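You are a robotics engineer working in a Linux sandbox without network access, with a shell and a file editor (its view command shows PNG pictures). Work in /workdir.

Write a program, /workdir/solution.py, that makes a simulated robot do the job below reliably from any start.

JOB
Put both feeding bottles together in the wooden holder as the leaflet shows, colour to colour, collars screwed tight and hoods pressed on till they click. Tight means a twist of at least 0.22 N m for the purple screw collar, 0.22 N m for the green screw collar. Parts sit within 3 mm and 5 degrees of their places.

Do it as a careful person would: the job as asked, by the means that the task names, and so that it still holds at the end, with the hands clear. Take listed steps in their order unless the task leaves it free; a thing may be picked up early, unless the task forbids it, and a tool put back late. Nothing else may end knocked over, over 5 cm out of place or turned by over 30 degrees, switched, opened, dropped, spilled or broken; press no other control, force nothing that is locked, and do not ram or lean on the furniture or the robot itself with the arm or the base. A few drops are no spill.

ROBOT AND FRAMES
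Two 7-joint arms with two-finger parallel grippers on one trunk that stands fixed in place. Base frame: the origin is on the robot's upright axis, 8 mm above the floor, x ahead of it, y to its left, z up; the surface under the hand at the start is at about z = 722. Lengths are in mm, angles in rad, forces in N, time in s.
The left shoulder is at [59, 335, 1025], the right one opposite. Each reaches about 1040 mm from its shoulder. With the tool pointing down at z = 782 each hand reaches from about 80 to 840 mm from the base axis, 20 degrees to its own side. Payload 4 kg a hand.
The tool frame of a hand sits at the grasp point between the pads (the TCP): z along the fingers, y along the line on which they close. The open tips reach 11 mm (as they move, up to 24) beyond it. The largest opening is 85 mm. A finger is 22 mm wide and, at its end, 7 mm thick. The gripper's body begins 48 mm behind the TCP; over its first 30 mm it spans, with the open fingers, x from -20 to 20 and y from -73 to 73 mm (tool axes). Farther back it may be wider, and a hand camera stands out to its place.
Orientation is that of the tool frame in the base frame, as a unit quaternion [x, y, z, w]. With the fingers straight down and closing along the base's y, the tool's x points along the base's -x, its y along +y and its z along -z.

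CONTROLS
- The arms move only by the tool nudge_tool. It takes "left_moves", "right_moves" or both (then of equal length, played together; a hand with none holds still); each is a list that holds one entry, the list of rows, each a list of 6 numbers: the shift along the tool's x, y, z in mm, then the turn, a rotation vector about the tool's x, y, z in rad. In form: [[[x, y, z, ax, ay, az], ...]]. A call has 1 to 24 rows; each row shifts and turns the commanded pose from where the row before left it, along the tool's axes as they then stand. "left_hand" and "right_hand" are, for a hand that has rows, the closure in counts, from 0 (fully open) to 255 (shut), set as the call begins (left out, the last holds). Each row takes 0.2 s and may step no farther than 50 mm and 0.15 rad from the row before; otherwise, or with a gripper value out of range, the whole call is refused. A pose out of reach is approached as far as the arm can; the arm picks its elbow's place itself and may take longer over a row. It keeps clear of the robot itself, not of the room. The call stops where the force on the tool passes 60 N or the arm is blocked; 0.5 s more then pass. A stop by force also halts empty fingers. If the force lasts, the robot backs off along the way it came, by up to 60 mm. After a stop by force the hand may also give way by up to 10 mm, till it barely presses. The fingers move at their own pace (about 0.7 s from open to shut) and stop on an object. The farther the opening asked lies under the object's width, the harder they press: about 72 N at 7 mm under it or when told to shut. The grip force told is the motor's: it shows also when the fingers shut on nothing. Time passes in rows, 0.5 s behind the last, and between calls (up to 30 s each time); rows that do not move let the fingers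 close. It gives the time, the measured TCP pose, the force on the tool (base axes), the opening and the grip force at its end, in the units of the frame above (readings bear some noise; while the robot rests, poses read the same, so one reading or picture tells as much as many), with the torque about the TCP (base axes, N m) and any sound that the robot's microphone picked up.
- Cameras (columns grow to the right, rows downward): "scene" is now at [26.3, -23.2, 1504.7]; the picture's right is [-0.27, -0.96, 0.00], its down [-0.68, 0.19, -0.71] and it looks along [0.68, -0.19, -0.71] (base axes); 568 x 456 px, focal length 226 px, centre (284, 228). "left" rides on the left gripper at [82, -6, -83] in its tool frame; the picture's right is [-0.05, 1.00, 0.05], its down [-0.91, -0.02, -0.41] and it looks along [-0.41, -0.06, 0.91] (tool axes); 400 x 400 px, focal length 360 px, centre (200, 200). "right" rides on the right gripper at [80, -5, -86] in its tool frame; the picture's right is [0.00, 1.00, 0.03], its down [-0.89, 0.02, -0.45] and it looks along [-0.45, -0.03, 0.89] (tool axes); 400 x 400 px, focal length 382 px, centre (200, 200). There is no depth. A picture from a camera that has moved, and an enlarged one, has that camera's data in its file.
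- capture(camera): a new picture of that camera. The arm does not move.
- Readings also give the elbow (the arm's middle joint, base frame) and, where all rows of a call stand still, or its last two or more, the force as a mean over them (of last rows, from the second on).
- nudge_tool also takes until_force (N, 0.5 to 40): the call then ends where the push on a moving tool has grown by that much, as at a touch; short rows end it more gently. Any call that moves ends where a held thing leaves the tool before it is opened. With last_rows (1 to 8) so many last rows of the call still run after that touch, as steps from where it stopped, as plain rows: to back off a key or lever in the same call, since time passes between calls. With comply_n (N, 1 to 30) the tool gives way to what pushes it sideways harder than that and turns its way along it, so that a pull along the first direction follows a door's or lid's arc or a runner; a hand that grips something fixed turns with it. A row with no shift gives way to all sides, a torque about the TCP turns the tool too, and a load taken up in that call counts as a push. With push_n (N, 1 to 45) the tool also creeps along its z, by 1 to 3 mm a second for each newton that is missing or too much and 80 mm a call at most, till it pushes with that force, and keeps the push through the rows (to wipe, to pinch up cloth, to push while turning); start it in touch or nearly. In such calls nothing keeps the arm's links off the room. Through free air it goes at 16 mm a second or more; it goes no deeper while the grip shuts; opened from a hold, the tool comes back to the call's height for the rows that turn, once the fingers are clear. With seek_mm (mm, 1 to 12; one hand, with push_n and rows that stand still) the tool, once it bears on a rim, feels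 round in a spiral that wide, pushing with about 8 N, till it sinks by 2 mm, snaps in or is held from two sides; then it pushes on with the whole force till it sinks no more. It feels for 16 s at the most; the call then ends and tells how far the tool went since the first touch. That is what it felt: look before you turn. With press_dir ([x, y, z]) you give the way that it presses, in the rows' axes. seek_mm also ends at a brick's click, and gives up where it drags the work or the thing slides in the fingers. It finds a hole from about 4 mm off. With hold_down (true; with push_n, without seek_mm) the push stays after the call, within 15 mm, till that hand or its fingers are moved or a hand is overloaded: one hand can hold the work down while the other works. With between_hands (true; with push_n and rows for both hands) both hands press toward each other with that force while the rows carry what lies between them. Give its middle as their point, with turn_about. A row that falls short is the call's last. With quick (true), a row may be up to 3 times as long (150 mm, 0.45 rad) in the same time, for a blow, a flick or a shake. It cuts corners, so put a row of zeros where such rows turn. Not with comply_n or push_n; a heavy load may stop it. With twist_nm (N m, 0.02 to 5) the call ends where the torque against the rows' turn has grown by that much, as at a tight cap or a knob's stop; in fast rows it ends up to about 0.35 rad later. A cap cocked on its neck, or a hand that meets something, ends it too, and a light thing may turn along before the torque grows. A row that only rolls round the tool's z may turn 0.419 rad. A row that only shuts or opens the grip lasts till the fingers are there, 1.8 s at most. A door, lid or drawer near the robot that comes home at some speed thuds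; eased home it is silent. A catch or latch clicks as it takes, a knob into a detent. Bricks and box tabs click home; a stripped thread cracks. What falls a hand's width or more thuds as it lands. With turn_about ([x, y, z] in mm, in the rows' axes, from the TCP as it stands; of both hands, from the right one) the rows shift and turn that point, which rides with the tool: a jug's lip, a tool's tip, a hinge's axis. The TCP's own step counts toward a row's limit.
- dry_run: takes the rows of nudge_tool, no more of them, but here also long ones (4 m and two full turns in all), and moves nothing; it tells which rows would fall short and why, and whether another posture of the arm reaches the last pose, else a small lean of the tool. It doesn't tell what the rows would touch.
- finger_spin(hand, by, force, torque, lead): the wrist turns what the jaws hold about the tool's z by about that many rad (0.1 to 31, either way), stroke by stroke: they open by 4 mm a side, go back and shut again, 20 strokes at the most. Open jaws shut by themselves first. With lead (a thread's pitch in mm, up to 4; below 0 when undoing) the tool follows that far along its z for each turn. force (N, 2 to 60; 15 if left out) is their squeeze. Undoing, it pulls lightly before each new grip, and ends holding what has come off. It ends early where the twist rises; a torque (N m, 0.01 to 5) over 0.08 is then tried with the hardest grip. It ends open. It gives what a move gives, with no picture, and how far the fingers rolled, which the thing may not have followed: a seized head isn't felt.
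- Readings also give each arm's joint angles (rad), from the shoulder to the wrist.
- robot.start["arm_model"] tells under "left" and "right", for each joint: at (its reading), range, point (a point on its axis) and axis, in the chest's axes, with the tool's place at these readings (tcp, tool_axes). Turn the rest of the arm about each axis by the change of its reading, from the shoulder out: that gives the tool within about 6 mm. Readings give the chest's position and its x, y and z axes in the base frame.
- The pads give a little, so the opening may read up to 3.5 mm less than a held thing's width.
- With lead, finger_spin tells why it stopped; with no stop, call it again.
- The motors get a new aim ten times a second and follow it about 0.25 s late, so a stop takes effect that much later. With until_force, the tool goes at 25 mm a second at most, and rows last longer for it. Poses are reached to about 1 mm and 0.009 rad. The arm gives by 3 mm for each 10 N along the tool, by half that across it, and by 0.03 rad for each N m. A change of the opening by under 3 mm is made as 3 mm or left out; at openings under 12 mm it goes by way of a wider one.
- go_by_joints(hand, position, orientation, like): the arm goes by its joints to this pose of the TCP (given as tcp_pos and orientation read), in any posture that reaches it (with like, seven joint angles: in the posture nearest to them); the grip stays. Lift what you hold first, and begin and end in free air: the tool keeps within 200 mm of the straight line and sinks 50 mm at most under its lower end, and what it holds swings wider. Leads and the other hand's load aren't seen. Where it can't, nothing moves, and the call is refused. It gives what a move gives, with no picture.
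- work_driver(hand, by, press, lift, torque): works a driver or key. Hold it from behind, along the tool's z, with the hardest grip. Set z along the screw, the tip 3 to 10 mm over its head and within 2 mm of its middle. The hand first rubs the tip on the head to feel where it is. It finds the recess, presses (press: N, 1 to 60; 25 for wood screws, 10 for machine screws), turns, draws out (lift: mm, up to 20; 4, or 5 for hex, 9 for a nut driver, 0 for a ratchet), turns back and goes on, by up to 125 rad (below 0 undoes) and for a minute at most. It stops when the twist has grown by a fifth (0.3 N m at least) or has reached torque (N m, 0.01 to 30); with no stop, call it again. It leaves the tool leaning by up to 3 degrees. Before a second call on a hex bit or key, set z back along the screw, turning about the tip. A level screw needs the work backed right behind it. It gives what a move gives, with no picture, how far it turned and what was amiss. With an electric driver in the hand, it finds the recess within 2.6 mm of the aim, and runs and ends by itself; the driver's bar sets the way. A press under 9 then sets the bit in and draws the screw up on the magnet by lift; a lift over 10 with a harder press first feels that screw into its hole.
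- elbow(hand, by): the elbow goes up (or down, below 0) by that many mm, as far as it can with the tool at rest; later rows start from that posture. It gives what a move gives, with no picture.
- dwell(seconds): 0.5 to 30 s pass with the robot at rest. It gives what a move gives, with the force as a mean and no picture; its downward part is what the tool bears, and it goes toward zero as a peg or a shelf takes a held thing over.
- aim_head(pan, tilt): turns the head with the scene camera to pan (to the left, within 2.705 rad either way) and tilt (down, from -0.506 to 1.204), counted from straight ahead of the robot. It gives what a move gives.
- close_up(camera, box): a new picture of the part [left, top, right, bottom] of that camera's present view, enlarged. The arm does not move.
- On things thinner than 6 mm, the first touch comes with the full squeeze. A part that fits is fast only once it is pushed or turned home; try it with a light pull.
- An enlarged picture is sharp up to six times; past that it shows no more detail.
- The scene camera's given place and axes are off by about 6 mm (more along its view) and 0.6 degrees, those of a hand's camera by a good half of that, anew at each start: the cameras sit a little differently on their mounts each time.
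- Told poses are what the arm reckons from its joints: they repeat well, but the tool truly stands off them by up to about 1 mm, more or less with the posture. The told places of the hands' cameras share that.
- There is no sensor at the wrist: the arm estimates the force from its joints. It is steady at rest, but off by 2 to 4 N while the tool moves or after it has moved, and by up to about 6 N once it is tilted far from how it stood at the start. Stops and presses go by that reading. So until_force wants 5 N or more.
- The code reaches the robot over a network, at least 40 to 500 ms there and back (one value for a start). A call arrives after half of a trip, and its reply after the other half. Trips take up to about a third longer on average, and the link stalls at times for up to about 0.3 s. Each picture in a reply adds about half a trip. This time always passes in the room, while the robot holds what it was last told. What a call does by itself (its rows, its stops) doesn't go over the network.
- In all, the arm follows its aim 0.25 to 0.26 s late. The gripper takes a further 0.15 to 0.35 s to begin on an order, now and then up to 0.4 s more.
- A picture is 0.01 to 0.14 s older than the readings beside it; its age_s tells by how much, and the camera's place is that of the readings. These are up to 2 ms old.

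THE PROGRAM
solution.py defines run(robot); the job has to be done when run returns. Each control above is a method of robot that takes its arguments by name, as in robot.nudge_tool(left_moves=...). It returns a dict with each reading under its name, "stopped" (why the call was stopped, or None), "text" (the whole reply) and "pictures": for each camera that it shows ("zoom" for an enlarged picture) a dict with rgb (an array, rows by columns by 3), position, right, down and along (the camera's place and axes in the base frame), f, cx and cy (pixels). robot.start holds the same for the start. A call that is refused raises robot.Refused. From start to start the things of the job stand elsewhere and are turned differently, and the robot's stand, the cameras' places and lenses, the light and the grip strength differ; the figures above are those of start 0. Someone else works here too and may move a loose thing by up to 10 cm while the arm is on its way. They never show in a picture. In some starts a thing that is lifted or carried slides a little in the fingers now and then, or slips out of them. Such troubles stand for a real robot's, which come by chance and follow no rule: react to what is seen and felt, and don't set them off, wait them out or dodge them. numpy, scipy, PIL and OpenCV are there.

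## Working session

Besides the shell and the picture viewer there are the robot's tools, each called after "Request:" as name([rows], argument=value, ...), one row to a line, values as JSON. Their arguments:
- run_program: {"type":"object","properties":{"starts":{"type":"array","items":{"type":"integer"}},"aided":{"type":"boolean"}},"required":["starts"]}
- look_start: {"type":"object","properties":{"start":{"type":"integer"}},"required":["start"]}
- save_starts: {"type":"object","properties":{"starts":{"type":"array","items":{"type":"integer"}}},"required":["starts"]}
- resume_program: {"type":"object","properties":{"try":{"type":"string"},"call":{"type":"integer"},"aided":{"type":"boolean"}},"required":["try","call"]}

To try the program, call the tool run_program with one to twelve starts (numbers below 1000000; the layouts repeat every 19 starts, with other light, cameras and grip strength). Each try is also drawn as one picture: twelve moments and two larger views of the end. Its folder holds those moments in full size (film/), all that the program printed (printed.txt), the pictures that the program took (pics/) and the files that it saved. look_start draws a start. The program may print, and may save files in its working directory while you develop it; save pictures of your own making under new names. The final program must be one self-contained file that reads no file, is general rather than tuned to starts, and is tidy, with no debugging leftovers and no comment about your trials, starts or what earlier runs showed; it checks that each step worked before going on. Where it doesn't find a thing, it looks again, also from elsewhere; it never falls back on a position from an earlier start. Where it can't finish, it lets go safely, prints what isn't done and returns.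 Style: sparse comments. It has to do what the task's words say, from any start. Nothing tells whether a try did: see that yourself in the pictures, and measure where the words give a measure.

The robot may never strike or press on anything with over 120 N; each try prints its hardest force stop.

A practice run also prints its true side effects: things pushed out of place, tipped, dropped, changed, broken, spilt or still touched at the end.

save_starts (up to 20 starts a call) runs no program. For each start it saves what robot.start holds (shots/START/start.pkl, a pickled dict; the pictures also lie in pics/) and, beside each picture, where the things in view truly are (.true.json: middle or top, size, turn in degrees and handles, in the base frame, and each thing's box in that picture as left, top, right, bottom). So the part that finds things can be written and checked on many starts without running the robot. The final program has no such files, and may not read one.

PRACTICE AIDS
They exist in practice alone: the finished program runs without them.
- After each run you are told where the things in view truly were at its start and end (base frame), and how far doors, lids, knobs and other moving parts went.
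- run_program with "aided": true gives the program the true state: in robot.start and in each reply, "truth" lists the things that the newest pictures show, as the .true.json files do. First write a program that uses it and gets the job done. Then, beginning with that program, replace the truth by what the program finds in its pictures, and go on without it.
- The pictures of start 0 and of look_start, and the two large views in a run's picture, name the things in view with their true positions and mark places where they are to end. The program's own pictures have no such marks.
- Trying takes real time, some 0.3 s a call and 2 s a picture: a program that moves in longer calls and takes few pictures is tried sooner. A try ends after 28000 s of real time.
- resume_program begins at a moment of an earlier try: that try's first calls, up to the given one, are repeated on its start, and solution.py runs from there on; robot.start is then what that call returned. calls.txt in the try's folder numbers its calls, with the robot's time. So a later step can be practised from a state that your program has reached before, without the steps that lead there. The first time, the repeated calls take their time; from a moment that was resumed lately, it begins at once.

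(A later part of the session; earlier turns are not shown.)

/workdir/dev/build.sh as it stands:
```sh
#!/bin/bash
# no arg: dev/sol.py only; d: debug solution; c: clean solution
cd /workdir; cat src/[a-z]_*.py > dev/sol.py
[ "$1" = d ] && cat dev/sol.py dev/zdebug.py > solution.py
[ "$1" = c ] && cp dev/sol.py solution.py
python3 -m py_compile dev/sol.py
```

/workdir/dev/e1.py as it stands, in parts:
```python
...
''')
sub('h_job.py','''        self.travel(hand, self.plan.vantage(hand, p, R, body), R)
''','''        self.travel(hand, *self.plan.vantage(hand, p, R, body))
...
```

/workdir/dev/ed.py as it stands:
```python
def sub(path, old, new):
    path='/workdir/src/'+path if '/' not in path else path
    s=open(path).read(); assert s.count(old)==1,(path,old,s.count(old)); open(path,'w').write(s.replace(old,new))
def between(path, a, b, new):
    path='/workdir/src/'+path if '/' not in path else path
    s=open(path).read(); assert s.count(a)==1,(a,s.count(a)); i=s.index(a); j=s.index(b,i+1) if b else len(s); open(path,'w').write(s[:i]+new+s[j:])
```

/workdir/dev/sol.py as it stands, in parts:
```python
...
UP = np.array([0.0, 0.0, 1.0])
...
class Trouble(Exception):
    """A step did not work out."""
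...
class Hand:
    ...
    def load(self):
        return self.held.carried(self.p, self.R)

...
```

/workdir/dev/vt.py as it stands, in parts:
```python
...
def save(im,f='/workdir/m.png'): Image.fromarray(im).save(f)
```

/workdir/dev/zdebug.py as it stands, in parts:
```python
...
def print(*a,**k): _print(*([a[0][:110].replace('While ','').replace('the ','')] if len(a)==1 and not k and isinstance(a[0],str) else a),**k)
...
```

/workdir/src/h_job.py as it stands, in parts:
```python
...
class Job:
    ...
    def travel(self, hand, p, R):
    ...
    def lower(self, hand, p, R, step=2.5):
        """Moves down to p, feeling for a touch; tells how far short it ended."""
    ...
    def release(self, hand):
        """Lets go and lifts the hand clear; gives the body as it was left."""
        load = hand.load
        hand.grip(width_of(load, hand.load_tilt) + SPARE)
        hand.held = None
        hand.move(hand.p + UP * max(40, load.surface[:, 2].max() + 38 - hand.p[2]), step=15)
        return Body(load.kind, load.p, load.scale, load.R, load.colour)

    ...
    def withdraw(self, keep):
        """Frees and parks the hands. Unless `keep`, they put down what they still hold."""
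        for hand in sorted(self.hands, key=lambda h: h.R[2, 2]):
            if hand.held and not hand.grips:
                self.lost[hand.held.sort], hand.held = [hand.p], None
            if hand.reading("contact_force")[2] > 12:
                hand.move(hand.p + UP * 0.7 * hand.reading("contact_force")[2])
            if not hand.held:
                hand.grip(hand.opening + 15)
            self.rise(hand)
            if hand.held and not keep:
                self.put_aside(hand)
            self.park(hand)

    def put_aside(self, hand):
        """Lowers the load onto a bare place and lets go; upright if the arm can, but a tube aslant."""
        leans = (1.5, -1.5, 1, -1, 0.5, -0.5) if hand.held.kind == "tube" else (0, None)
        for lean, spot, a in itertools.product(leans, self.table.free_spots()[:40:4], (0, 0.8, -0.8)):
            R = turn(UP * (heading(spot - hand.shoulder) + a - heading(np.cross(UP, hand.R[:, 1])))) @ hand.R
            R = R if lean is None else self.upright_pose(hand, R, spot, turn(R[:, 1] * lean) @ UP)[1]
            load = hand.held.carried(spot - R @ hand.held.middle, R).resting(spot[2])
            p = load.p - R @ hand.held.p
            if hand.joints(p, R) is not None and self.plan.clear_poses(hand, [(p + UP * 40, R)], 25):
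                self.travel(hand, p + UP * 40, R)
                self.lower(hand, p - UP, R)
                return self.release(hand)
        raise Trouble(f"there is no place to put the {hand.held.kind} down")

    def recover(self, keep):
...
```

```bash
cd /workdir/dev && cat > /tmp/e.py <<'E'
from ed import *
sub('h_job.py','''                self.travel(hand, p + UP * 40, R)
                self.lower(hand, p - UP, R)
                return self.release(hand)
        raise Trouble(f"there is no place to put the {hand.held.kind} down")
''','''                self.travel(hand, p + UP * 40, R)
                break
        self.lower(hand, hand.p - UP * (hand.load.bottom - self.table.z + 1), hand.R)
        self.release(hand)
''')
sub('h_job.py','''        """Frees and parks the hands. Unless `keep`, they put down what they still hold."""''',
'''        """Frees and parks the hands. They put down what they hold, but may `keep` a tube, which cannot stand."""''')
sub('h_job.py','''            if hand.held and not keep:''','''            if hand.held and not (keep and hand.held.kind == "tube"):''')
E
PYTHONPATH=. python3 /tmp/e.py && ./build.sh && ./build.sh d
```

```text
(no output)
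```

Request:
run_program(starts=[8,9,10,11,12,13])

```text
start 8: the program ran to its end; ended at 1011 s after 612 calls; force stops 0; side effects: none; picture: runs/039_start8/film.png
truly, at the start (base frame, mm): bottle holder middle [632.0, -6.0, 747.0], turned 167.0 degrees; purple feeding bottle middle [555.0, 95.0, 787.0], turned 70.0 degrees; vent insert middle [578.0, 287.0, 739.0], turned -62.0 degrees; vent tube middle [689.0, 383.0, 782.0], turned 2.0 degrees; latex teat middle [871.0, -347.0, 751.0], turned 46.0 degrees; green feeding bottle middle [645.0, 142.0, 787.0], turned 67.0 degrees; vent insert middle [612.0, -296.0, 739.0], turned -1.0 degrees; vent tube middle [691.0, 336.0, 782.0], turned -28.0 degrees; latex teat middle [475.0, 71.0, 751.0], turned 131.0 degrees; purple screw collar middle [537.0, 359.0, 739.0], turned 53.0 degrees; purple bottle hood middle [932.0, -222.0, 755.0], turned -163.0 degrees; green screw collar middle [485.0, -190.0, 739.0], turned 168.0 degrees; green bottle hood middle [679.0, 266.0, 755.0], turned 137.0 degrees; tube stand middle [690.0, 359.0, 747.0], turned -88.0 degrees; leaflet middle [912.0, 171.0, 873.0], turned -83.0 degrees
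truly, at the end (base frame, mm): bottle holder middle [632.0, -7.0, 747.0], turned 167.0 degrees; purple feeding bottle middle [586.0, 3.0, 796.0], turned 68.0 degrees; vent insert middle [586.0, 2.0, 855.0], turned -130.0 degrees; vent tube middle [586.0, 2.0, 827.0], turned -103.0 degrees; green feeding bottle middle [678.0, -17.0, 796.0], turned 51.0 degrees; vent tube middle [678.0, -18.0, 827.0], turned -142.0 degrees; latex teat middle [586.0, 3.0, 877.0], turned 78.0 degrees; purple screw collar middle [586.0, 3.0, 851.0], turned -102.0 degrees; purple bottle hood middle [586.0, 3.0, 878.0], turned -103.0 degrees; green bottle hood middle [678.0, -17.0, 878.0], turned 166.0 degrees
fastening teat of green bottle: teat does not go home
Both bottles are put together.
real 1588 cpu 58

start 9: the program ran to its end; ended at 1155 s after 600 calls; force stops 0; side effects: none; picture: runs/039_start9/film.png
truly, at the start (base frame, mm): bottle holder middle [506.0, -63.0, 742.0], turned -52.0 degrees; purple feeding bottle middle [657.0, 346.0, 783.0], turned -138.0 degrees; vent insert middle [387.0, -43.0, 735.0], turned 40.0 degrees; vent tube middle [580.0, 199.0, 778.0], turned 103.0 degrees; latex teat middle [501.0, -330.0, 747.0], turned 170.0 degrees; green feeding bottle middle [415.0, -198.0, 783.0], turned -176.0 degrees; vent insert middle [785.0, -313.0, 735.0], turned -178.0 degrees; vent tube middle [568.0, 153.0, 778.0], turned -131.0 degrees; latex teat middle [543.0, -488.0, 747.0], turned 12.0 degrees; purple screw collar middle [464.0, 114.0, 734.0], turned 14.0 degrees; purple bottle hood middle [402.0, 344.0, 751.0], turned 75.0 degrees; green screw collar middle [411.0, 185.0, 734.0], turned -129.0 degrees; green bottle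 hood middle [343.0, 227.0, 751.0], turned 61.0 degrees; tube stand middle [574.0, 176.0, 742.0], turned -105.0 degrees; leaflet middle [742.0, -8.0, 863.0], turned -97.0 degrees
truly, at the end (base frame, mm): bottle holder middle [510.0, -68.0, 742.0], turned -52.0 degrees; purple feeding bottle middle [481.0, -31.0, 792.0], turned 174.0 degrees; vent tube middle [480.0, -31.0, 824.0], turned 11.0 degrees; green feeding bottle middle [540.0, -105.0, 792.0], turned 168.0 degrees; vent tube middle [540.0, -105.0, 824.0], turned -133.0 degrees; purple screw collar middle [481.0, -31.0, 848.0], turned 82.0 degrees; purple bottle hood middle [481.0, -31.0, 876.0], turned 45.0 degrees; green screw collar middle [540.0, -105.0, 848.0], turned 2.0 degrees; green bottle hood middle [540.0, -105.0, 876.0], turned 61.0 degrees
placing teat of purple bottle: teat did not come up with hand
Both bottles are put together.
real 1627 cpu 65

start 10: the program ran to its end; ended at 1268 s after 644 calls; force stops 0; side effects: none; picture: runs/039_start10/film.png
truly, at the start (base frame, mm): bottle holder middle [668.0, -182.0, 747.0], turned 154.0 degrees; purple feeding bottle middle [568.0, -313.0, 789.0], turned -99.0 degrees; vent insert middle [582.0, -474.0, 739.0], turned -118.0 degrees; vent tube middle [701.0, 233.0, 784.0], turned -43.0 degrees; latex teat middle [739.0, -447.0, 752.0], turned -102.0 degrees; green feeding bottle middle [828.0, -235.0, 789.0], turned 159.0 degrees; vent insert middle [624.0, -368.0, 739.0], turned -4.0 degrees; vent tube middle [677.0, 189.0, 784.0], turned -55.0 degrees; latex teat middle [731.0, 109.0, 752.0], turned -13.0 degrees; purple screw collar middle [609.0, -61.0, 738.0], turned 44.0 degrees; purple bottle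 hood middle [780.0, -19.0, 756.0], turned 68.0 degrees; green screw collar middle [774.0, 247.0, 738.0], turned -12.0 degrees; green bottle hood middle [602.0, -552.0, 756.0], turned -142.0 degrees; tube stand middle [689.0, 211.0, 747.0], turned -118.0 degrees
truly, at the end (base frame, mm): bottle holder middle [669.0, -182.0, 747.0], turned 155.0 degrees; purple feeding bottle middle [624.0, -160.0, 799.0], turned -86.0 degrees; vent tube middle [625.0, -160.0, 832.0], turned -79.0 degrees; green feeding bottle middle [714.0, -204.0, 799.0], turned -172.0 degrees; vent tube middle [714.0, -203.0, 832.0], turned -96.0 degrees; latex teat middle [624.0, -160.0, 885.0], turned -55.0 degrees; purple screw collar middle [624.0, -160.0, 858.0], turned 106.0 degrees; purple bottle hood middle [624.0, -160.0, 887.0], turned 52.0 degrees; green screw collar middle [714.0, -204.0, 858.0], turned 49.0 degrees; green bottle hood middle [714.0, -204.0, 887.0], turned -114.0 degrees
placing teat of purple bottle: teat did not come up with hand
Both bottles are put together.
real 1987 cpu 57

start 11: the program ran to its end; ended at 1115 s after 638 calls; force stops 0; side effects: none; picture: runs/039_start11/film.png
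truly, at the start (base frame, mm): bottle holder middle [615.0, -67.0, 750.0], turned -169.0 degrees; purple feeding bottle middle [525.0, -372.0, 795.0], turned -16.0 degrees; vent insert middle [586.0, 253.0, 742.0], turned 130.0 degrees; vent tube middle [729.0, 265.0, 790.0], turned -178.0 degrees; latex teat middle [777.0, 9.0, 756.0], turned 52.0 degrees; green feeding bottle middle [611.0, 194.0, 795.0], turned 50.0 degrees; vent insert middle [742.0, -400.0, 742.0], turned 139.0 degrees; vent tube middle [702.0, 220.0, 790.0], turned -17.0 degrees; latex teat middle [873.0, 368.0, 756.0], turned 118.0 degrees; purple screw collar middle [751.0, 139.0, 742.0], turned 26.0 degrees; purple bottle hood middle [539.0, 132.0, 760.0], turned 62.0 degrees; green screw collar middle [566.0, -453.0, 742.0], turned -79.0 degrees; green bottle hood middle [693.0, -299.0, 760.0], turned -170.0 degrees; tube stand middle [716.0, 242.0, 750.0], turned -120.0 degrees
truly, at the end (base frame, mm): bottle holder middle [614.0, -66.0, 750.0], turned -168.0 degrees; purple feeding bottle middle [665.0, -54.0, 806.0], turned 8.0 degrees; vent insert middle [665.0, -54.0, 871.0], turned 100.0 degrees; vent tube middle [665.0, -54.0, 840.0], turned 130.0 degrees; latex teat middle [563.0, -76.0, 895.0], turned 18.0 degrees; green feeding bottle middle [564.0, -76.0, 806.0], turned 24.0 degrees; vent tube middle [563.0, -76.0, 840.0], turned -74.0 degrees; latex teat middle [665.0, -54.0, 895.0], turned 72.0 degrees; purple screw collar middle [665.0, -54.0, 866.0], turned 15.0 degrees; purple bottle hood middle [665.0, -54.0, 897.0], turned 45.0 degrees; green screw collar middle [564.0, -76.0, 866.0], turned -40.0 degrees; green bottle hood middle [564.0, -76.0, 897.0], turned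 -128.0 degrees
placing green collar: collar did not come up with hand
placing green collar: right hand was stopped on its way: stopped (right hand): held thing le
placing green hood: hood did not come up with hand
Both bottles are put together.
real 1495 cpu 88

start 12: the program ran to its end; ended at 993 s after 547 calls; force stops 0; side effects: none; picture: runs/039_start12/film.png
truly, at the start (base frame, mm): bottle holder middle [621.0, -93.0, 757.0], turned 24.0 degrees; purple feeding bottle middle [639.0, -197.0, 802.0], turned 111.0 degrees; vent insert middle [459.0, 353.0, 748.0], turned -122.0 degrees; vent tube middle [669.0, 253.0, 796.0], turned -159.0 degrees; latex teat middle [673.0, 407.0, 762.0], turned -141.0 degrees; green feeding bottle middle [455.0, 153.0, 802.0], turned -32.0 degrees; vent insert middle [701.0, -465.0, 748.0], turned -66.0 degrees; vent tube middle [683.0, 203.0, 796.0], turned 102.0 degrees; latex teat middle [538.0, -259.0, 762.0], turned 156.0 degrees; purple screw collar middle [616.0, 84.0, 748.0], turned -17.0 degrees; purple bottle hood middle [549.0, 257.0, 766.0], turned -119.0 degrees; green screw collar middle [736.0, -519.0, 748.0], turned -9.0 degrees; green bottle hood middle [738.0, -249.0, 766.0], turned 47.0 degrees; tube stand middle [676.0, 228.0, 757.0], turned -74.0 degrees
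truly, at the end (base frame, mm): bottle holder middle [619.0, -90.0, 757.0], turned 26.0 degrees; purple feeding bottle middle [666.0, -67.0, 812.0], turned 125.0 degrees; vent insert middle [667.0, -67.0, 878.0], turned -153.0 degrees; vent tube middle [667.0, -66.0, 847.0], turned 176.0 degrees; latex teat middle [666.0, -67.0, 902.0], turned 179.0 degrees; green feeding bottle middle [573.0, -113.0, 812.0], turned -48.0 degrees; vent tube middle [573.0, -114.0, 847.0], turned 68.0 degrees; purple screw collar middle [666.0, -67.0, 874.0], turned -15.0 degrees; purple bottle hood middle [666.0, -67.0, 904.0], turned -134.0 degrees; green screw collar middle [573.0, -113.0, 874.0], turned 37.0 degrees; green bottle hood middle [573.0, -113.0, 904.0], turned 75.0 degrees
placing teat of green bottle: teat is not where it was seen
Both bottles are put together.
real 1450 cpu 58

start 13: the program ran to its end; ended at 1164 s after 628 calls; force stops 0; side effects: none; picture: runs/039_start13/film.png
truly, at the start (base frame, mm): bottle holder middle [673.0, -92.0, 756.0], turned 86.0 degrees; purple feeding bottle middle [563.0, -220.0, 801.0], turned 100.0 degrees; vent insert middle [500.0, -120.0, 747.0], turned -109.0 degrees; vent tube middle [698.0, 215.0, 796.0], turned -123.0 degrees; latex teat middle [532.0, -349.0, 761.0], turned -129.0 degrees; green feeding bottle middle [685.0, 72.0, 801.0], turned -151.0 degrees; vent insert middle [633.0, -437.0, 747.0], turned 57.0 degrees; vent tube middle [679.0, 165.0, 796.0], turned 72.0 degrees; latex teat middle [447.0, -186.0, 761.0], turned -108.0 degrees; purple screw collar middle [833.0, 175.0, 747.0], turned -138.0 degrees; purple bottle hood middle [686.0, -313.0, 765.0], turned -155.0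 degrees; green screw collar middle [579.0, -504.0, 747.0], turned -152.0 degrees; green bottle hood middle [566.0, 291.0, 765.0], turned -77.0 degrees; tube stand middle [689.0, 190.0, 756.0], turned -111.0 degrees; leaflet middle [879.0, -286.0, 873.0], turned -97.0 degrees
truly, at the end (base frame, mm): bottle holder middle [672.0, -90.0, 756.0], turned 86.0 degrees; purple feeding bottle middle [676.0, -37.0, 812.0], turned 112.0 degrees; vent tube middle [676.0, -37.0, 846.0], turned -115.0 degrees; green feeding bottle middle [668.0, -143.0, 812.0], turned -178.0 degrees; vent tube middle [668.0, -143.0, 846.0], turned -121.0 degrees; purple screw collar middle [676.0, -37.0, 873.0], turned -110.0 degrees; purple bottle hood middle [676.0, -37.0, 904.0], turned -157.0 degrees; green screw collar middle [668.0, -143.0, 873.0], turned -76.0 degrees; green bottle hood middle [668.0, -143.0, 904.0], turned -107.0 degrees
placing tube of green bottle: right hand was stopped on its way: stopped (right hand): h
placing purple hood: hood is not where it was seen
Both bottles are put together.
real 1663 cpu 77
```

```bash
cd /workdir && python3 - <<'E'
import re
s=open('dev/sc').read()
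s=s.replace("""out+=' [%s %.1f true %.1f]'%(w[2][:3],(N[6]-z)/s-10,(N[6]-N[-2]-z)/s-10)""","""out+=' [%s %.1f%s]'%(w[2][:3],(N[6]-z)/s-10,' true %.1f'%((N[6]-N[-2]-z)/s-10) if 'ERR (' in l else '')""")
s=s.replace("print('z %.1f s %.3f'%(z,s),out)","print('z %.1f s %.3f'%(z,s),re.sub(r'( -?0\\.\\d\\d(?!@)){4,}',' ...',out).replace('\\n',' | '))")
open('dev/sc','w').write(s)
E
for s in 8 9 10 11 12 13; do echo == $s; dev/sc 039_start$s; done
```

```text
== 8
z 730.1 s 0.932  | 204 push [tea 130.6] 18N:174.4 [tea 128.7] | 228 push [tea 128.4] 21N:169.3 [tea 124.1] | 264 push [tea 123.9] 16N:169.7 [tea 123.8] | 304 green ((left6.150.301.57)(1.701.40)) [col 117.4] [col 117.7] ... -0.22@6 p-0.01@4 p0.05@12 True [col 109.4] | 420 purple ((right0.5201.57)(5.761.40)) [col 117.2] [col 117.5] ... 0.03@7 p0.14@4 p0.17@5 True [col 108.7] | 530 push [hoo 120.9] 21N:175.5 [hoo 116.3] | 598 push [hoo 121.1] 22N:174.9 [hoo 118.2]
== 9
z 725.2 s 0.948  | 223 push [tea 124.0] 17N:169.1 [tea 123.6] | 287 push [tea 130.6] 20N:158.6 [tea 122.7] | 331 green ((left5.370.151.57)(1.181.40)) [col 115.8] [col 115.5] ... -0.08@4 p0.07@6 p0.17@5 True [col 108.7] | 433 purple ((right2.8801.57)(5.241.40)) [col 114.7] [col 115.4] ... -0.06@4 p0.00@5 p0.15@5 True [col 109.5] | 544 push [hoo 122.0] 21N:174.8 [hoo 119.1] | 585 push [hoo 121.3] 25N:174.4 [hoo 118.0]
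== 10
z 728.5 s 0.996  | 214 push [tea 123.5] 18N:163.3 [tea 123.6] | 269 push [tea 124.2] 20N:165.2 [tea 123.1] | 333 green ((left5.630.600.52)(1.571.10)) [col 115.8] [col 115.5] ... p0.44 0.21@3 p0.08@5 p0.13@5 True [col 110.3] | 503 purple ((right0.3901.57)(5.631.40)) [col 115.7] [col 115.4] ... -0.11@14 p0.15@7 p0.13@5 True [col 109.3] | 594 push [hoo 121.5] 40N:175.7 [hoo 119.6] | 630 push [hoo 122.0] 46N:175.7 [hoo 120.5]
== 11
z 731.5 s 1.034  | 201 push [tea 124.1] 19N:161.7 [tea 124.0] | 237 push [tea 124.1] 16N:162.2 [tea 124.6] | 276 purple ((right2.8802.09)(4.971.40)) [col 116.1] [col 117.1] ... p0.41@14 p0.01@4 True [col 110.7] | 467 green ((right0.3902.09)(5.631.40)) [col 115.9] [col 116.7] ... p0.12@12 p0.11@5 True [col 110.7] | 562 push [hoo 121.7] 41N:175.7 [hoo 119.3] | 623 push [hoo 122.1] 49N:175.7 [hoo 119.5]
== 12
z 738.0 s 1.045  | 215 push [tea 123.9] 6N:149.7 [tea 123.6] | 268 push [tea 123.7] 18N:158.6 [tea 123.4] | 305 purple ((right1.9603.14)(5.371.55)) [col 117.0] [col 116.8] ... -0.13@4 p-0.16@5 p-0.02@5 True [col 110.3] | 397 green ((right0.2601.57)(5.631.40)) [col 117.1] [col 117.1] ... 0.09@15 p0.09@5 p-0.07@5 True [col 110.2] | 495 push [hoo 121.1] 22N:175.3 [hoo 119.2] | 532 push [hoo 121.9] 50N:174.9 [hoo 120.3]
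== 13
z 736.7 s 1.051  | 285 push [tea 123.3] 19N:161.2 [tea 122.6] | 322 push [tea 123.4] 18N:161.0 [tea 122.9] | 360 purple ((right1.440.152.09)(5.761.55)) [col 116.6] [col 116.1] ... -0.23@15 -0.14@5 p-0.12@5 True [col 109.7] | 458 green ((right0.7901.57)(6.151.40)) [col 116.2] [col 115.7] ... -0.18@10 p-0.02@5 p0.00@5 True [col 109.0] | 575 push [hoo 120.9] 23N:175.7 [hoo 115.1] | 615 push [hoo 120.7] 25N:176.0 [hoo 118.1]
```

```bash
cd /workdir && grep -E " fit (holder|collar|teat|hood|insert|bottle)| t=.*(screw|push_home|put_on)" runs/039_start9/log.txt | python3 -c "
import sys,re
for l in sys.stdin:
    w=l.split()
    if ' fit ' in l:
        N=[float(x) for x in re.findall(r'-?\d+\.?\d*',l)]
        if abs(N[4]-510)<50 and abs(N[5]+68)<60 and N[6]<870: print('%s:%s(%.0f,%.0f)'%(w[0],w[2][:3],N[4],N[5]),end=' ')
    else: print('\n',w[0],w[2],w[3:],end=' ')
"
```

```text
 46 put_on ['left', 'green'] 48:hol(506,-64) 59:bot(537,-102) 
 71 put_on ['left', 'purple'] 75:hol(509,-67) 84:bot(480,-29) 
 98 put_on ['right', 'green'] 102:bot(539,-103) 112:ins(539,-103) 
 126 put_on ['right', 'purple'] 129:bot(481,-30) 138:ins(482,-29) 
 153 put_on ['right', 'green'] 156:ins(539,-103) 
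 183 put_on ['left', 'purple'] 186:ins(482,-29) 
 212 put_on ['right', 'green'] 216:ins(538,-103) 223:tea(538,-103) 
 223 push_home ['green'] 227:tea(538,-103) 237:tea(538,-103) 
 275 put_on ['right', 'purple'] 278:ins(482,-30) 287:tea(481,-30) 
 287 push_home ['purple'] 291:tea(480,-29) 302:tea(481,-29) 
 315 put_on ['right', 'green'] 319:tea(539,-103) 331:col(538,-104) 
 331 screw ['green'] 336:col(538,-103) 349:col(538,-102) 399:col(539,-104) 
 417 put_on ['left', 'purple'] 421:tea(481,-29) 433:col(480,-29) 
 433 screw ['purple'] 438:col(481,-30) 451:col(481,-30) 508:col(480,-30) 
 528 put_on ['right', 'green'] 532:col(539,-105) 544:hoo(539,-106) 
 544 push_home ['green'] 549:hoo(539,-104) 558:hoo(539,-104) 
 573 put_on ['right', 'purple'] 575:col(480,-30) 585:hoo(479,-31) 
 585 push_home ['purple'] 588:hoo(479,-30) 597:hoo(479,-30) 
```

```bash
cd /workdir && W=190 dev/lg 039_start9 34 85; ls runs/039_start9 | grep -E "f00(4|5)"
```

```text
36 fit bottle 0.62 p [414.56 -197.89 725.52] moved [-0.95 0.54 0.37] lean 0.001 ERR 
40 lower -> short -1.4 off [0.25 0.08] F [0.8 0. 0.9]
41 fit bottle 0.62 p [414.16 -197.11 725.01] moved [-0.41 0.81 -0.46] lean 0.002 ERR 
45 grip -> left asked 42.3 got 49.2 F 71
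46 t=136 put_on left green
48 fit holder 0.60 p [506.46 -64.46 725.37] moved [1.23 -1.91 0.21] lean 0.002 ERR 
49 fit bottle 0.60 p [555.33 -79.66 901.16] moved [-1.57 -0.05 -0.55] lean 0.004 ERR 
55 > nudge_tool left touch 6 [537.6, -103.0, 842.4] [0.7, 0.0, 0.6]
56 lower -> short 0.2 off [0.55 0.44] F [-0.4 0.4 2.5]
59 fit bottle 0.61 p [537.37 -102.47 735.64] moved [1.42 0.29 1. ] lean 0.007 ERR 
59 seated -> True
59 t=154 add bottle purple
59 t=154 pick left bottle/purple[655.3 347.1 725.1]^0.00 0.00 0
64 fit bottle 0.62 p [656.15 345.72 725.43] moved [0.87 -1.4 0.29] lean 0.002 ERR 
67 lower -> short -0.6 off [0.26 -0.47] F [0.4 0.9 0.1]
68 fit bottle 0.60 p [655.78 345.6 725.01] moved [-0.38 -0.12 -0.38] lean 0.003 ERR 
70 grip -> left asked 42.3 got 48.1 F 64
71 t=178 put_on left purple
75 fit holder 0.84 p [508.95 -67.15 724.16] moved [2.49 -2.7 -1. ] lean 0.003 ERR 
76 fit bottle 0.60 p [517.61 16.15 816.56] moved [-0.49 0.14 0.15] lean 0.007 ERR 
81 lower -> short 1.1 off [0.43 -0.19] F [0.5 -0.3 2. ]
84 fit bottle 0.65 p [480.46 -29.31 735.35] moved [0.95 -0.49 0.71] lean 0.006 ERR 
84 seated -> True
84 t=200 add insert green
84 t=200 pick right insert/[787.4 -313.2 725.2]^0.00 3.93 -0.20
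f0041.pkl
f0041_bottle.png
f0048.pkl
f0048_holder.png
f0049.pkl
f0049_bottle.png
f0059.pkl
f0059_bottle.png
```

```bash
cd /workdir && W=190 dev/lg 039_start12 204 230; W=190 dev/lg 039_start8 190 243
```

```text
206 fit insert 0.74 p [666.87 -67.25 867.71] moved [-1.51 0.07 -0.47] lean 0.000 ERR 
207 fit teat 0.68 p [638.94 -67.67 921.64] moved [0.28 -0.37 0.77] lean 0.009 ERR 
212 lower -> short 3.9 off [0.38 -0.17] F [1. 1.1 6.2]
215 fit teat 0.83 p [667.04 -67.45 877.39] moved [0.17 -0.2 -0.62] lean 0.004 ERR 
215 seated -> True
215 t=378 push_home purple
218 fit teat 0.68 p [667.19 -67.57 877.91] moved [0.15 -0.13 -0.1 ] lean 0.001 ERR 
219 grip -> right asked 0.0 got 0.0 F 56
223 lower -> short -0.3 off [0.24 0.95] F [0.1 0. 2.6]
226 press -> ((24.4), False, ([674.2, -62.8, 930.6]), ([0.1, 0.6, 5.8]), 'tip 149.7')
229 fit teat 0.70 p [667.45 -67.1 877.56] moved [0.26 0.47 -0.45] lean 0.008 ERR 
229 seated -> True
229 t=400 add teat green
229 t=400 pick right teat/[538.7 -258.8 738. ]^0.00 0.26 0
190 grip -> right asked 18.7 got 20.8 F 8
191 t=321 put_on right green
195 fit insert 0.75 p [679.33 -17.86 845.58] moved [1.91 -1.16 -0.09] lean 0.000 ERR 
196 fit teat 0.82 p [634.04 26.16 896.16] moved [-0.4 -0.1 1.06] lean 0.013 ERR 
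201 lower -> short 0.8 off [-0.3 0.55] F [0.3 0.1 0.2]
204 fit teat 0.88 p [679.34 -17.4 860.78] moved [0.01 0.46 5.78] lean 0.016 ERR 
204 seated -> True
204 t=336 push_home green
206 fit teat 0.75 p [678.68 -17.49 861.13] moved [-0.66 -0.09 0.35] lean 0.001 ERR 
207 grip -> right asked 0.0 got 0.0 F 24
209 > nudge_tool right touch 8 [685.4, -13.7, 931.1] [0.5, 0.9, 1.5]
210 > nudge_tool right touch 4 [685.4, -13.5, 931.1] [-0.8, 0.6, 1.2]
210 lower -> short 7.6 off [0.44 0.37] F [-0.8 0.6 1.2]
213 press -> ((18.4), False, ([686. , -12.9, 927.7]), ([-0.1, 0.7, 17.9]), 'tip 174.4')
216 fit teat 0.83 p [679.11 -17.44 859.41] moved [0.43 0.05 4.41] lean 0.023 ERR 
216 seated -> True
216 TROUBLE in push_home the teat does not go home
216 t=352 recover True
226 read_overview -> holder/[631.4 -6.2 730.1]^0.00:0.00 stand/[688.4 358.5 729.9]^0.00:0.90 teat/[474.9 69.9 730.1]^0.00:0.74 collar/purple[537.3 358.7 730.1]^0.00:0.75 hood/purple[934.4 -2
226 t=360 review green
228 fit teat 0.87 p [679.38 -17.45 859.35] moved [0.27 -0.01 4.36] lean 0.023 ERR 
228 seated -> True
228 read_overview -> holder/[631.4 -6.2 730.1]^0.00:0.00 stand/[688.4 358.5 729.9]^0.00:0.90 teat/[474.9 69.9 730.1]^0.00:0.74 collar/purple[537.3 358.7 730.1]^0.00:0.75 hood/purple[934.4 -2
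228 t=365 push_home green
230 fit teat 0.76 p [679.25 -17.26 859.08] moved [-0.13 0.18 -0.27] lean 0.002 ERR 
231 grip -> right asked 0.0 got 0.0 F 23
234 lower -> short 5.5 off [0.37 0.44] F [-1.5 1.1 5.7]
238 press -> ((21.9), False, ([688.8, -9.7, 923. ]), ([1.7, 2.6, 21.1]), 'tip 169.3')
241 fit teat 0.61 p [678.1 -18.52 855.06] moved [-1.15 -1.25 0.07] lean 0.060 ERR 
241 seated -> True
241 t=380 add teat purple
241 t=380 pick right teat/[474.9 69.9 730.1]^0.00 0.79 0
```

```bash
cd /workdir && ls runs/039_start9 | grep -vE "^(f0|state)" ; ls runs/039_start9/film; ls runs | tr '\n' ' ' | cut -c1-900; du -sh runs; df -h /workdir | tail -1
```

```text
calls.txt
film
film.png
log.txt
pics
printed.txt
solution.py
00_0s.png
01_45s.png
02_94s.png
03_143s.png
04_205s.png
05_284s.png
06_395s.png
07_540s.png
08_742s.png
09_877s.png
10_1028s.png
11_1155s.png
001_start0 003_start0 004_start0 005_start0 006_start0 007_start0 008_start0 009_start0 010_start0 011_start0 012_start0 013_start0 014_start0 014_start3 014_start5 015_start0 015_start3 016_start0 017_start0 018_start0 019_start19 019_start20 019_start21 019_start22 019_start23 019_start24 019_start25 019_start26 020_start22 020_start24 021_start0 022_start0 023_start0 024_start0 025_start1 025_start2 025_start4 026_start2 026_start3 026_start4 026_start5 027_start0 028_start2 028_start3 028_start4 028_start5 029_start4 030_start5 030_start6 031_start6 032_start1 032_start5 032_start6 032_start7 033_start1 033_start5 033_start6 033_start7 035_start38 035_start39 035_start41 035_start42 035_start43 035_start45 035_start59 035_start63 036_start39 036_start43 036_start59 036_start63 037_start38 037_start41 037_start42 037_start45 037_start59 037_start60 038_start38 038_start41 038_start42 
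3.4G	runs
/dev/vda        252G  4.9G   77G   7% /
```

```bash
cd /workdir && python3 - <<'E'
from PIL import Image
a=Image.open('runs/039_start9/film.png').crop((200,700,480,900)).resize((840,600),Image.NEAREST)
b=Image.open('start0/pics/000_scene.png'); print(b.size)
im=Image.new('RGB',(840+568,600)); im.paste(a,(0,0)); im.paste(b,(840,0)); im.save('dev/m.png')
E
```

```text
(568, 456)
```

View /workdir/dev/m.png

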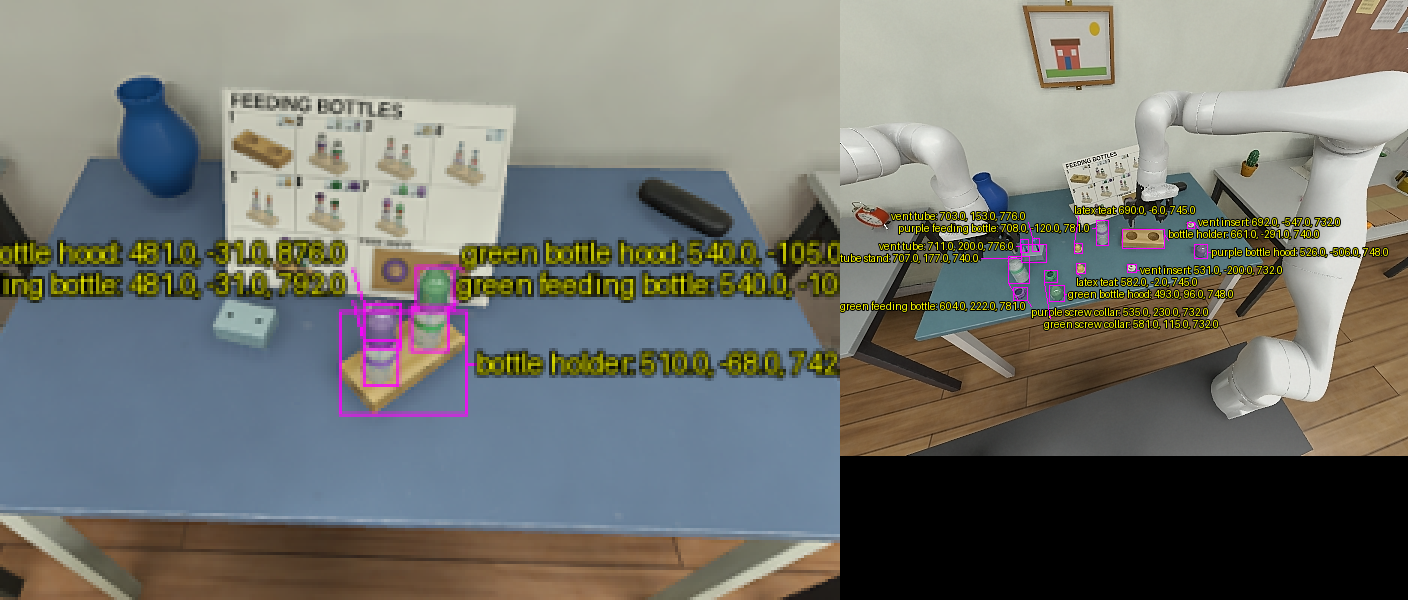

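Request:
run_program(starts=[14,15,16,17,18,101])

```text
start 14: the program ran to its end; ended at 1365 s after 630 calls; force stops 0; side effects: none; picture: runs/040_start14/film.png
truly, at the start (base frame, mm): bottle holder middle [594.0, -240.0, 739.0], turned 176.0 degrees; purple feeding bottle middle [649.0, -37.0, 782.0], turned -151.0 degrees; vent insert middle [569.0, 366.0, 732.0], turned -130.0 degrees; vent tube middle [624.0, 184.0, 777.0], turned 20.0 degrees; latex teat middle [698.0, -340.0, 744.0], turned -135.0 degrees; green feeding bottle middle [764.0, -245.0, 782.0], turned -179.0 degrees; vent insert middle [512.0, -386.0, 732.0], turned 18.0 degrees; vent tube middle [615.0, 135.0, 777.0], turned 102.0 degrees; latex teat middle [484.0, -91.0, 744.0], turned -55.0 degrees; purple screw collar middle [663.0, -528.0, 731.0], turned -156.0 degrees; purple bottle hood middle [773.0, -106.0, 748.0], turned 174.0 degrees; green screw collar middle [583.0, 254.0, 731.0], turned -128.0 degrees; green bottle hood middle [792.0, 214.0, 748.0], turned 8.0 degrees; tube stand middle [620.0, 159.0, 739.0], turned -100.0 degrees
truly, at the end (base frame, mm): bottle holder middle [593.0, -240.0, 739.0], turned 177.0 degrees; purple feeding bottle middle [544.0, -237.0, 791.0], turned -169.0 degrees; vent tube middle [544.0, -237.0, 824.0], turned -16.0 degrees; green feeding bottle middle [642.0, -242.0, 791.0], turned -167.0 degrees; vent tube middle [642.0, -242.0, 824.0], turned 79.0 degrees; latex teat middle [543.0, -237.0, 876.0], turned -70.0 degrees; purple screw collar middle [544.0, -237.0, 849.0], turned 155.0 degrees; purple bottle hood middle [544.0, -237.0, 878.0], turned 176.0 degrees; green screw collar middle [642.0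, -242.0, 849.0], turned 140.0 degrees; green bottle hood middle [642.0, -242.0, 878.0], turned -22.0 degrees
placing purple hood: hood is not where it was seen
Both bottles are put together.
real 1978 cpu 69

start 15: the program ran to its end; ended at 1034 s after 540 calls; force stops 0; side effects: none; picture: runs/040_start15/film.png
truly, at the start (base frame, mm): bottle holder middle [685.0, -212.0, 752.0], turned -8.0 degrees; purple feeding bottle middle [730.0, -390.0, 798.0], turned -89.0 degrees; vent insert middle [570.0, 210.0, 744.0], turned -151.0 degrees; vent tube middle [702.0, 287.0, 793.0], turned 114.0 degrees; latex teat middle [498.0, -49.0, 758.0], turned -61.0 degrees; green feeding bottle middle [680.0, 33.0, 798.0], turned -33.0 degrees; vent insert middle [546.0, -552.0, 744.0], turned 8.0 degrees; vent tube middle [736.0, 246.0, 793.0], turned -141.0 degrees; latex teat middle [488.0, 251.0, 758.0], turned -15.0 degrees; purple screw collar middle [520.0, -239.0, 743.0], turned -150.0 degrees; purple bottle hood middle [721.0, -519.0, 762.0], turned -130.0 degrees; green screw collar middle [494.0, -496.0, 743.0], turned -63.0 degrees; green bottle hood middle [575.0, -409.0, 762.0], turned 121.0 degrees; tube stand middle [719.0, 266.0, 752.0], turned -50.0 degrees
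truly, at the end (base frame, mm): bottle holder middle [684.0, -213.0, 752.0], turned -8.0 degrees; purple feeding bottle middle [632.0, -205.0, 808.0], turned -77.0 degrees; vent insert middle [633.0, -205.0, 875.0], turned 176.0 degrees; vent tube middle [632.0, -205.0, 843.0], turned 52.0 degrees; latex teat middle [736.0, -220.0, 900.0], turned -50.0 degrees; green feeding bottle middle [736.0, -220.0, 808.0], turned -19.0 degrees; latex teat middle [632.0, -205.0, 900.0], turned -68.0 degrees; purple screw collar middle [632.0, -205.0, 871.0], turned -176.0 degrees; purple bottle hood middle [632.0, -205.0, 902.0], turned -100.0 degrees; green bottle hood middle [736.0, -220.0, 902.0], turned 163.0 degrees
Both bottles are put together.
real 1531 cpu 56

start 16: the program ran to its end; ended at 1551 s after 745 calls; force stops 0; side effects: none; picture: runs/040_start16/film.png
truly, at the start (base frame, mm): bottle holder middle [664.0, -116.0, 752.0], turned -77.0 degrees; purple feeding bottle middle [540.0, -469.0, 795.0], turned -5.0 degrees; vent insert middle [524.0, -137.0, 744.0], turned 151.0 degrees; vent tube middle [772.0, 335.0, 790.0], turned -46.0 degrees; latex teat middle [692.0, 93.0, 757.0], turned 142.0 degrees; green feeding bottle middle [931.0, 261.0, 795.0], turned -14.0 degrees; vent insert middle [545.0, -274.0, 744.0], turned 160.0 degrees; vent tube middle [765.0, 285.0, 790.0], turned -14.0 degrees; latex teat middle [643.0, -257.0, 757.0], turned -175.0 degrees; purple screw collar middle [770.0, 132.0, 743.0], turned -123.0 degrees; purple bottle hood middle [755.0, -335.0, 761.0], turned 32.0 degrees; green screw collar middle [712.0, -439.0, 743.0], turned -167.0 degrees; green bottle hood middle [629.0, 200.0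, 761.0], turned 98.0 degrees; tube stand middle [769.0, 310.0, 752.0], turned -98.0 degrees
truly, at the end (base frame, mm): bottle holder middle [656.0, -105.0, 752.0], turned -84.0 degrees; purple feeding bottle middle [651.0, -55.0, 805.0], turned 40.0 degrees; vent tube middle [651.0, -55.0, 839.0], turned -43.0 degrees; latex teat middle [651.0, -55.0, 892.0], turned 137.0 degrees; green feeding bottle middle [661.0, -156.0, 805.0], turned 12.0 degrees; vent tube middle [661.0, -155.0, 839.0], turned -56.0 degrees; purple screw collar middle [651.0, -55.0, 864.0], turned -162.0 degrees; purple bottle hood middle [651.0, -55.0, 894.0], turned 150.0 degrees; green screw collar middle [661.0, -156.0, 864.0], turned -164.0 degrees; green bottle hood middle [661.0, -156.0, 894.0], turned 71.0 degrees
placing green bottle: bottle does not go into its seat
placing teat of purple bottle: teat is not where it was seen
placing green hood: hood did not come up with hand
placing purple hood: hood did not come up with hand
Both bottles are put together.
real 2110 cpu 99

start 17: the program ran to its end; ended at 1110 s after 659 calls; force stops 0; side effects: none; picture: runs/040_start17/film.png
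truly, at the start (base frame, mm): bottle holder middle [681.0, -406.0, 754.0], turned 111.0 degrees; purple feeding bottle middle [807.0, -468.0, 795.0], turned 156.0 degrees; vent insert middle [594.0, 188.0, 746.0], turned -97.0 degrees; vent tube middle [663.0, 118.0, 790.0], turned 113.0 degrees; latex teat middle [500.0, -205.0, 758.0], turned 38.0 degrees; green feeding bottle middle [808.0, 85.0, 795.0], turned 50.0 degrees; vent insert middle [676.0, -89.0, 746.0], turned -50.0 degrees; vent tube middle [674.0, 71.0, 790.0], turned 71.0 degrees; latex teat middle [550.0, 106.0, 758.0], turned -114.0 degrees; purple screw collar middle [539.0, -445.0, 745.0], turned 161.0 degrees; purple bottle hood middle [604.0, 46.0, 762.0], turned -165.0 degrees; green screw collar middle [659.0, -174.0, 745.0], turned -48.0 degrees; green bottle hood middle [589.0, -551.0, 762.0], turned -108.0 degrees
truly, at the end (base frame, mm): bottle holder middle [684.0, -407.0, 754.0], turned 109.0 degrees; purple feeding bottle middle [669.0, -361.0, 805.0], turned 162.0 degrees; green feeding bottle middle [701.0, -453.0, 805.0], turned 133.0 degrees; purple screw collar middle [669.0, -361.0, 862.0], turned 119.0 degrees; purple bottle hood middle [669.0, -361.0, 890.0], turned 165.0 degrees; green bottle hood middle [701.0, -453.0, 890.0], turned -94.0 degrees
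fastening green collar: collar has not come tight yet
Both bottles are put together.
real 1686 cpu 56

start 18: the program ran to its end; ended at 1098 s after 610 calls; force stops 0; side effects: none; picture: runs/040_start18/film.png
truly, at the start (base frame, mm): bottle holder middle [618.0, 16.0, 751.0], turned 167.0 degrees; purple feeding bottle middle [620.0, -179.0, 796.0], turned -78.0 degrees; vent insert middle [856.0, -96.0, 743.0], turned -163.0 degrees; vent tube middle [745.0, 359.0, 791.0], turned 53.0 degrees; latex teat middle [585.0, 311.0, 756.0], turned -159.0 degrees; green feeding bottle middle [792.0, -7.0, 796.0], turned -16.0 degrees; vent insert middle [585.0, 216.0, 743.0], turned 156.0 degrees; vent tube middle [714.0, 316.0, 791.0], turned 167.0 degrees; latex teat middle [769.0, 113.0, 756.0], turned 0.0 degrees; purple screw collar middle [752.0, -207.0, 742.0], turned -175.0 degrees; purple bottle hood middle [654.0, -101.0, 760.0], turned -59.0 degrees; green screw collar middle [758.0, 469.0, 742.0], turned -179.0 degrees; green bottle hood middle [706.0, 527.0, 760.0], turned -94.0 degrees; tube stand middle [729.0, 338.0, 751.0], turned -126.0 degrees
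truly, at the end (base frame, mm): bottle holder middle [619.0, 17.0, 751.0], turned 167.0 degrees; purple feeding bottle middle [567.0, 28.0, 807.0], turned -58.0 degrees; vent tube middle [567.0, 28.0, 842.0], turned 26.0 degrees; green feeding bottle middle [670.0, 6.0, 807.0], turned -16.0 degrees; purple screw collar middle [567.0, 28.0, 868.0], turned 71.0 degrees; purple bottle hood middle [567.0, 28.0, 899.0], turned 29.0 degrees; green screw collar middle [670.0, 6.0, 868.0], turned 38.0 degrees; green bottle hood middle [670.0, 6.0, 899.0], turned -140.0 degrees
placing tube of purple bottle: tube is not where it was seen
placing tube of purple bottle: tube is not where it was seen
Both bottles are put together.
real 1896 cpu 76

start 101: the program ran to its end; ended at 1091 s after 604 calls; force stops 0; side effects: none; picture: runs/040_start101/film.png
truly, at the start (base frame, mm): bottle holder middle [605.0, -58.0, 740.0], turned -171.0 degrees; purple feeding bottle middle [504.0, 461.0, 784.0], turned -8.0 degrees; vent insert middle [463.0, 113.0, 732.0], turned 160.0 degrees; vent tube middle [629.0, 451.0, 779.0], turned -43.0 degrees; latex teat middle [616.0, 135.0, 745.0], turned 94.0 degrees; green feeding bottle middle [569.0, -302.0, 784.0], turned 152.0 degrees; vent insert middle [653.0, -181.0, 732.0], turned -28.0 degrees; vent tube middle [628.0, 399.0, 779.0], turned 32.0 degrees; latex teat middle [718.0, -238.0, 745.0], turned 155.0 degrees; purple screw collar middle [491.0, 260.0, 731.0], turned -28.0 degrees; purple bottle hood middle [619.0, 268.0, 749.0], turned -35.0 degrees; green screw collar middle [636.0, -315.0, 731.0], turned -73.0 degrees; green bottle hood middle [686.0, 264.0, 749.0], turned 60.0 degrees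; tube stand middle [628.0, 425.0, 740.0], turned -91.0 degrees
truly, at the end (base frame, mm): bottle holder middle [605.0, -58.0, 740.0], turned -171.0 degrees; purple feeding bottle middle [655.0, -49.0, 795.0], turned -62.0 degrees; vent tube middle [656.0, -49.0, 829.0], turned -126.0 degrees; latex teat middle [656.0, -49.0, 884.0], turned 68.0 degrees; green feeding bottle middle [553.0, -66.0, 795.0], turned 179.0 degrees; vent tube middle [554.0, -66.0, 829.0], turned 0.0 degrees; purple screw collar middle [655.0, -49.0, 855.0], turned 52.0 degrees; purple bottle hood middle [655.0, -49.0, 886.0], turned -64.0 degrees; green screw collar middle [553.0, -66.0, 855.0], turned 73.0 degrees; green bottle hood middle [553.0, -66.0, 886.0], turned 28.0 degrees; tube stand middle [628.0, 425.0, 740.0], turned -91.0 degrees
placing teat of green bottle: teat did not come up with hand
placing teat of green bottle: teat did not come up with hand
Both bottles are put together.
real 1599 cpu 62
```

```bash
cd /workdir
cp -r src src_040; for s in 14 15 16 17 18 101; do echo == $s; dev/sc 040_start$s; done
```

```text
== 14
z 721.9 s 0.975  | 228 push [tea 123.5] 19N:169.9 [tea 122.7] | 261 push [tea 123.4] 19N:161.2 [tea 123.1] | 319 green ((right2.2301.57)(4.711.40)) [col 116.4] [col 116.5] ... 0.06@15 p0.06@6 p0.03@5 True [col 109.6] | 431 purple ((right0.1301.57)(5.501.40)) [col 117.0] [col 116.6] ... 0.11@15 p0.07@6 p0.03@5 True [col 109.2] | 564 push [hoo 121.9] 27N:176.1 [hoo 118.8] | 616 push [hoo 122.3] 32N:175.9 [hoo 119.5]
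== 15
z 733.1 s 1.061  | 220 push [tea 123.4] 18N:160.8 [tea 122.8] | 258 push [tea 123.6] 17N:160.8 [tea 123.7] | 299 green ((right1.440.302.62)(4.841.55)) [col 116.9] [col 116.9] ... 0.07@9 p-0.01@5 p0.00@5 True [col 109.7] | 394 purple ((right1.8303.14)(5.501.55)) [col 117.2] [col 117.0] ... -0.14@13 p-0.06@6 p-0.09@5 True [col 109.5] | 489 push [hoo 121.0] 20N:175.0 [hoo 116.7] | 525 push [hoo 122.0] 48N:174.8 [hoo 118.0]
== 16
z 734.1 s 1.010  | 340 push [tea 123.4] 15N:159.1 [tea 122.9] | 387 push [tea 123.5] 17N:158.9 [tea 122.5] | 430 green ((right0.9201.57)(0.001.40)) [col 116.2] [col 116.5] ... -0.02@6 p-0.13@4 p-0.06@4 True [col 109.2] | 537 purple ((right0.3901.57)(5.761.40)) [col 116.6] [col 116.4] ... 0.00@6 p-0.12@5 p-0.05@4 True [col 108.9] | 668 push [hoo 121.8] 22N:174.3 [hoo 118.7] | 731 push [hoo 121.2] 23N:174.2 [hoo 118.9]
== 17
z 735.2 s 0.970  | 232 push [tea 129.9] 22N:158.5 [tea 123.9] | 268 push [tea 125.4] 16N:159.1 [tea 124.4] | 313 green ((right1.4403.14)None) [col 117.6] 32N:117.5 0.18 0.33 35N:116.3 0.32 0.12 34N:114.4 0.22 0.21 34N:112.1 0.17 0.22 33N:111.3 0.36 0.34 32N:110.7 p0.30 32N:110.1 0.43 0.30 33N:110.9 p0.29 32N:110.4 0.21 0.10 34N:110.2 p0.37 32N:110.1 0.39 0.32 32N:110.1 p0.26 False [col 109.9] | 438 green ((right1.4403.14)None) [col 110.4] 32N:110.8 0.45 0.33 33N:109.6 p0.10@11 33N:110.1 p0.06@4 True [col 109.9] | 502 purple ((right0.1301.57)(5.501.40)) [col 117.6] [col 117.8] ... -0.19@10 p0.03@8 p0.09@5 True [col 110.6] | 610 push [hoo 122.4] 43N:174.8 [hoo 118.3] | 645 push [hoo 121.2] 45N:174.8 [hoo 119.2]
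== 18
z 731.6 s 1.052  | 251 push [tea 123.6] 16N:161.0 [tea 123.9] | 287 push [tea 123.7] 18N:169.0 [tea 123.5] | 327 green ((right1.440.151.05)(4.581.40)) [col 117.6] [col 118.0] ... -0.43@4 p0.07@5 p0.10@4 True [col 109.8] | 467 purple ((left1.0503.14)(0.651.55)) [col 117.9] [col 117.9] ... -0.14@22 p0.09@4 p0.20@5 True [col 109.6] | 557 push [hoo 121.4] 19N:174.7 [hoo 118.0] | 596 push [hoo 121.6] 27N:175.1 [hoo 119.5]
== 101
z 721.3 s 1.031  | 209 push [tea 124.7] 19N:160.3 [tea 122.7] | 305 push [tea 125.5] 19N:160.5 [tea 123.2] | 348 purple ((right2.4901.57)(4.971.40)) [col 115.3] [col 115.1] ... -0.18@14 p0.25@9 p0.12@5 True [col 110.3] | 453 green ((right0.3901.57)(5.631.40)) [col 115.3] [col 115.0] ... 0.10@12 p0.13@5 p0.17@5 True [col 109.3] | 554 push [hoo 121.4] 22N:175.2 [hoo 118.9] | 590 push [hoo 121.8] 28N:175.2 [hoo 118.3]
```

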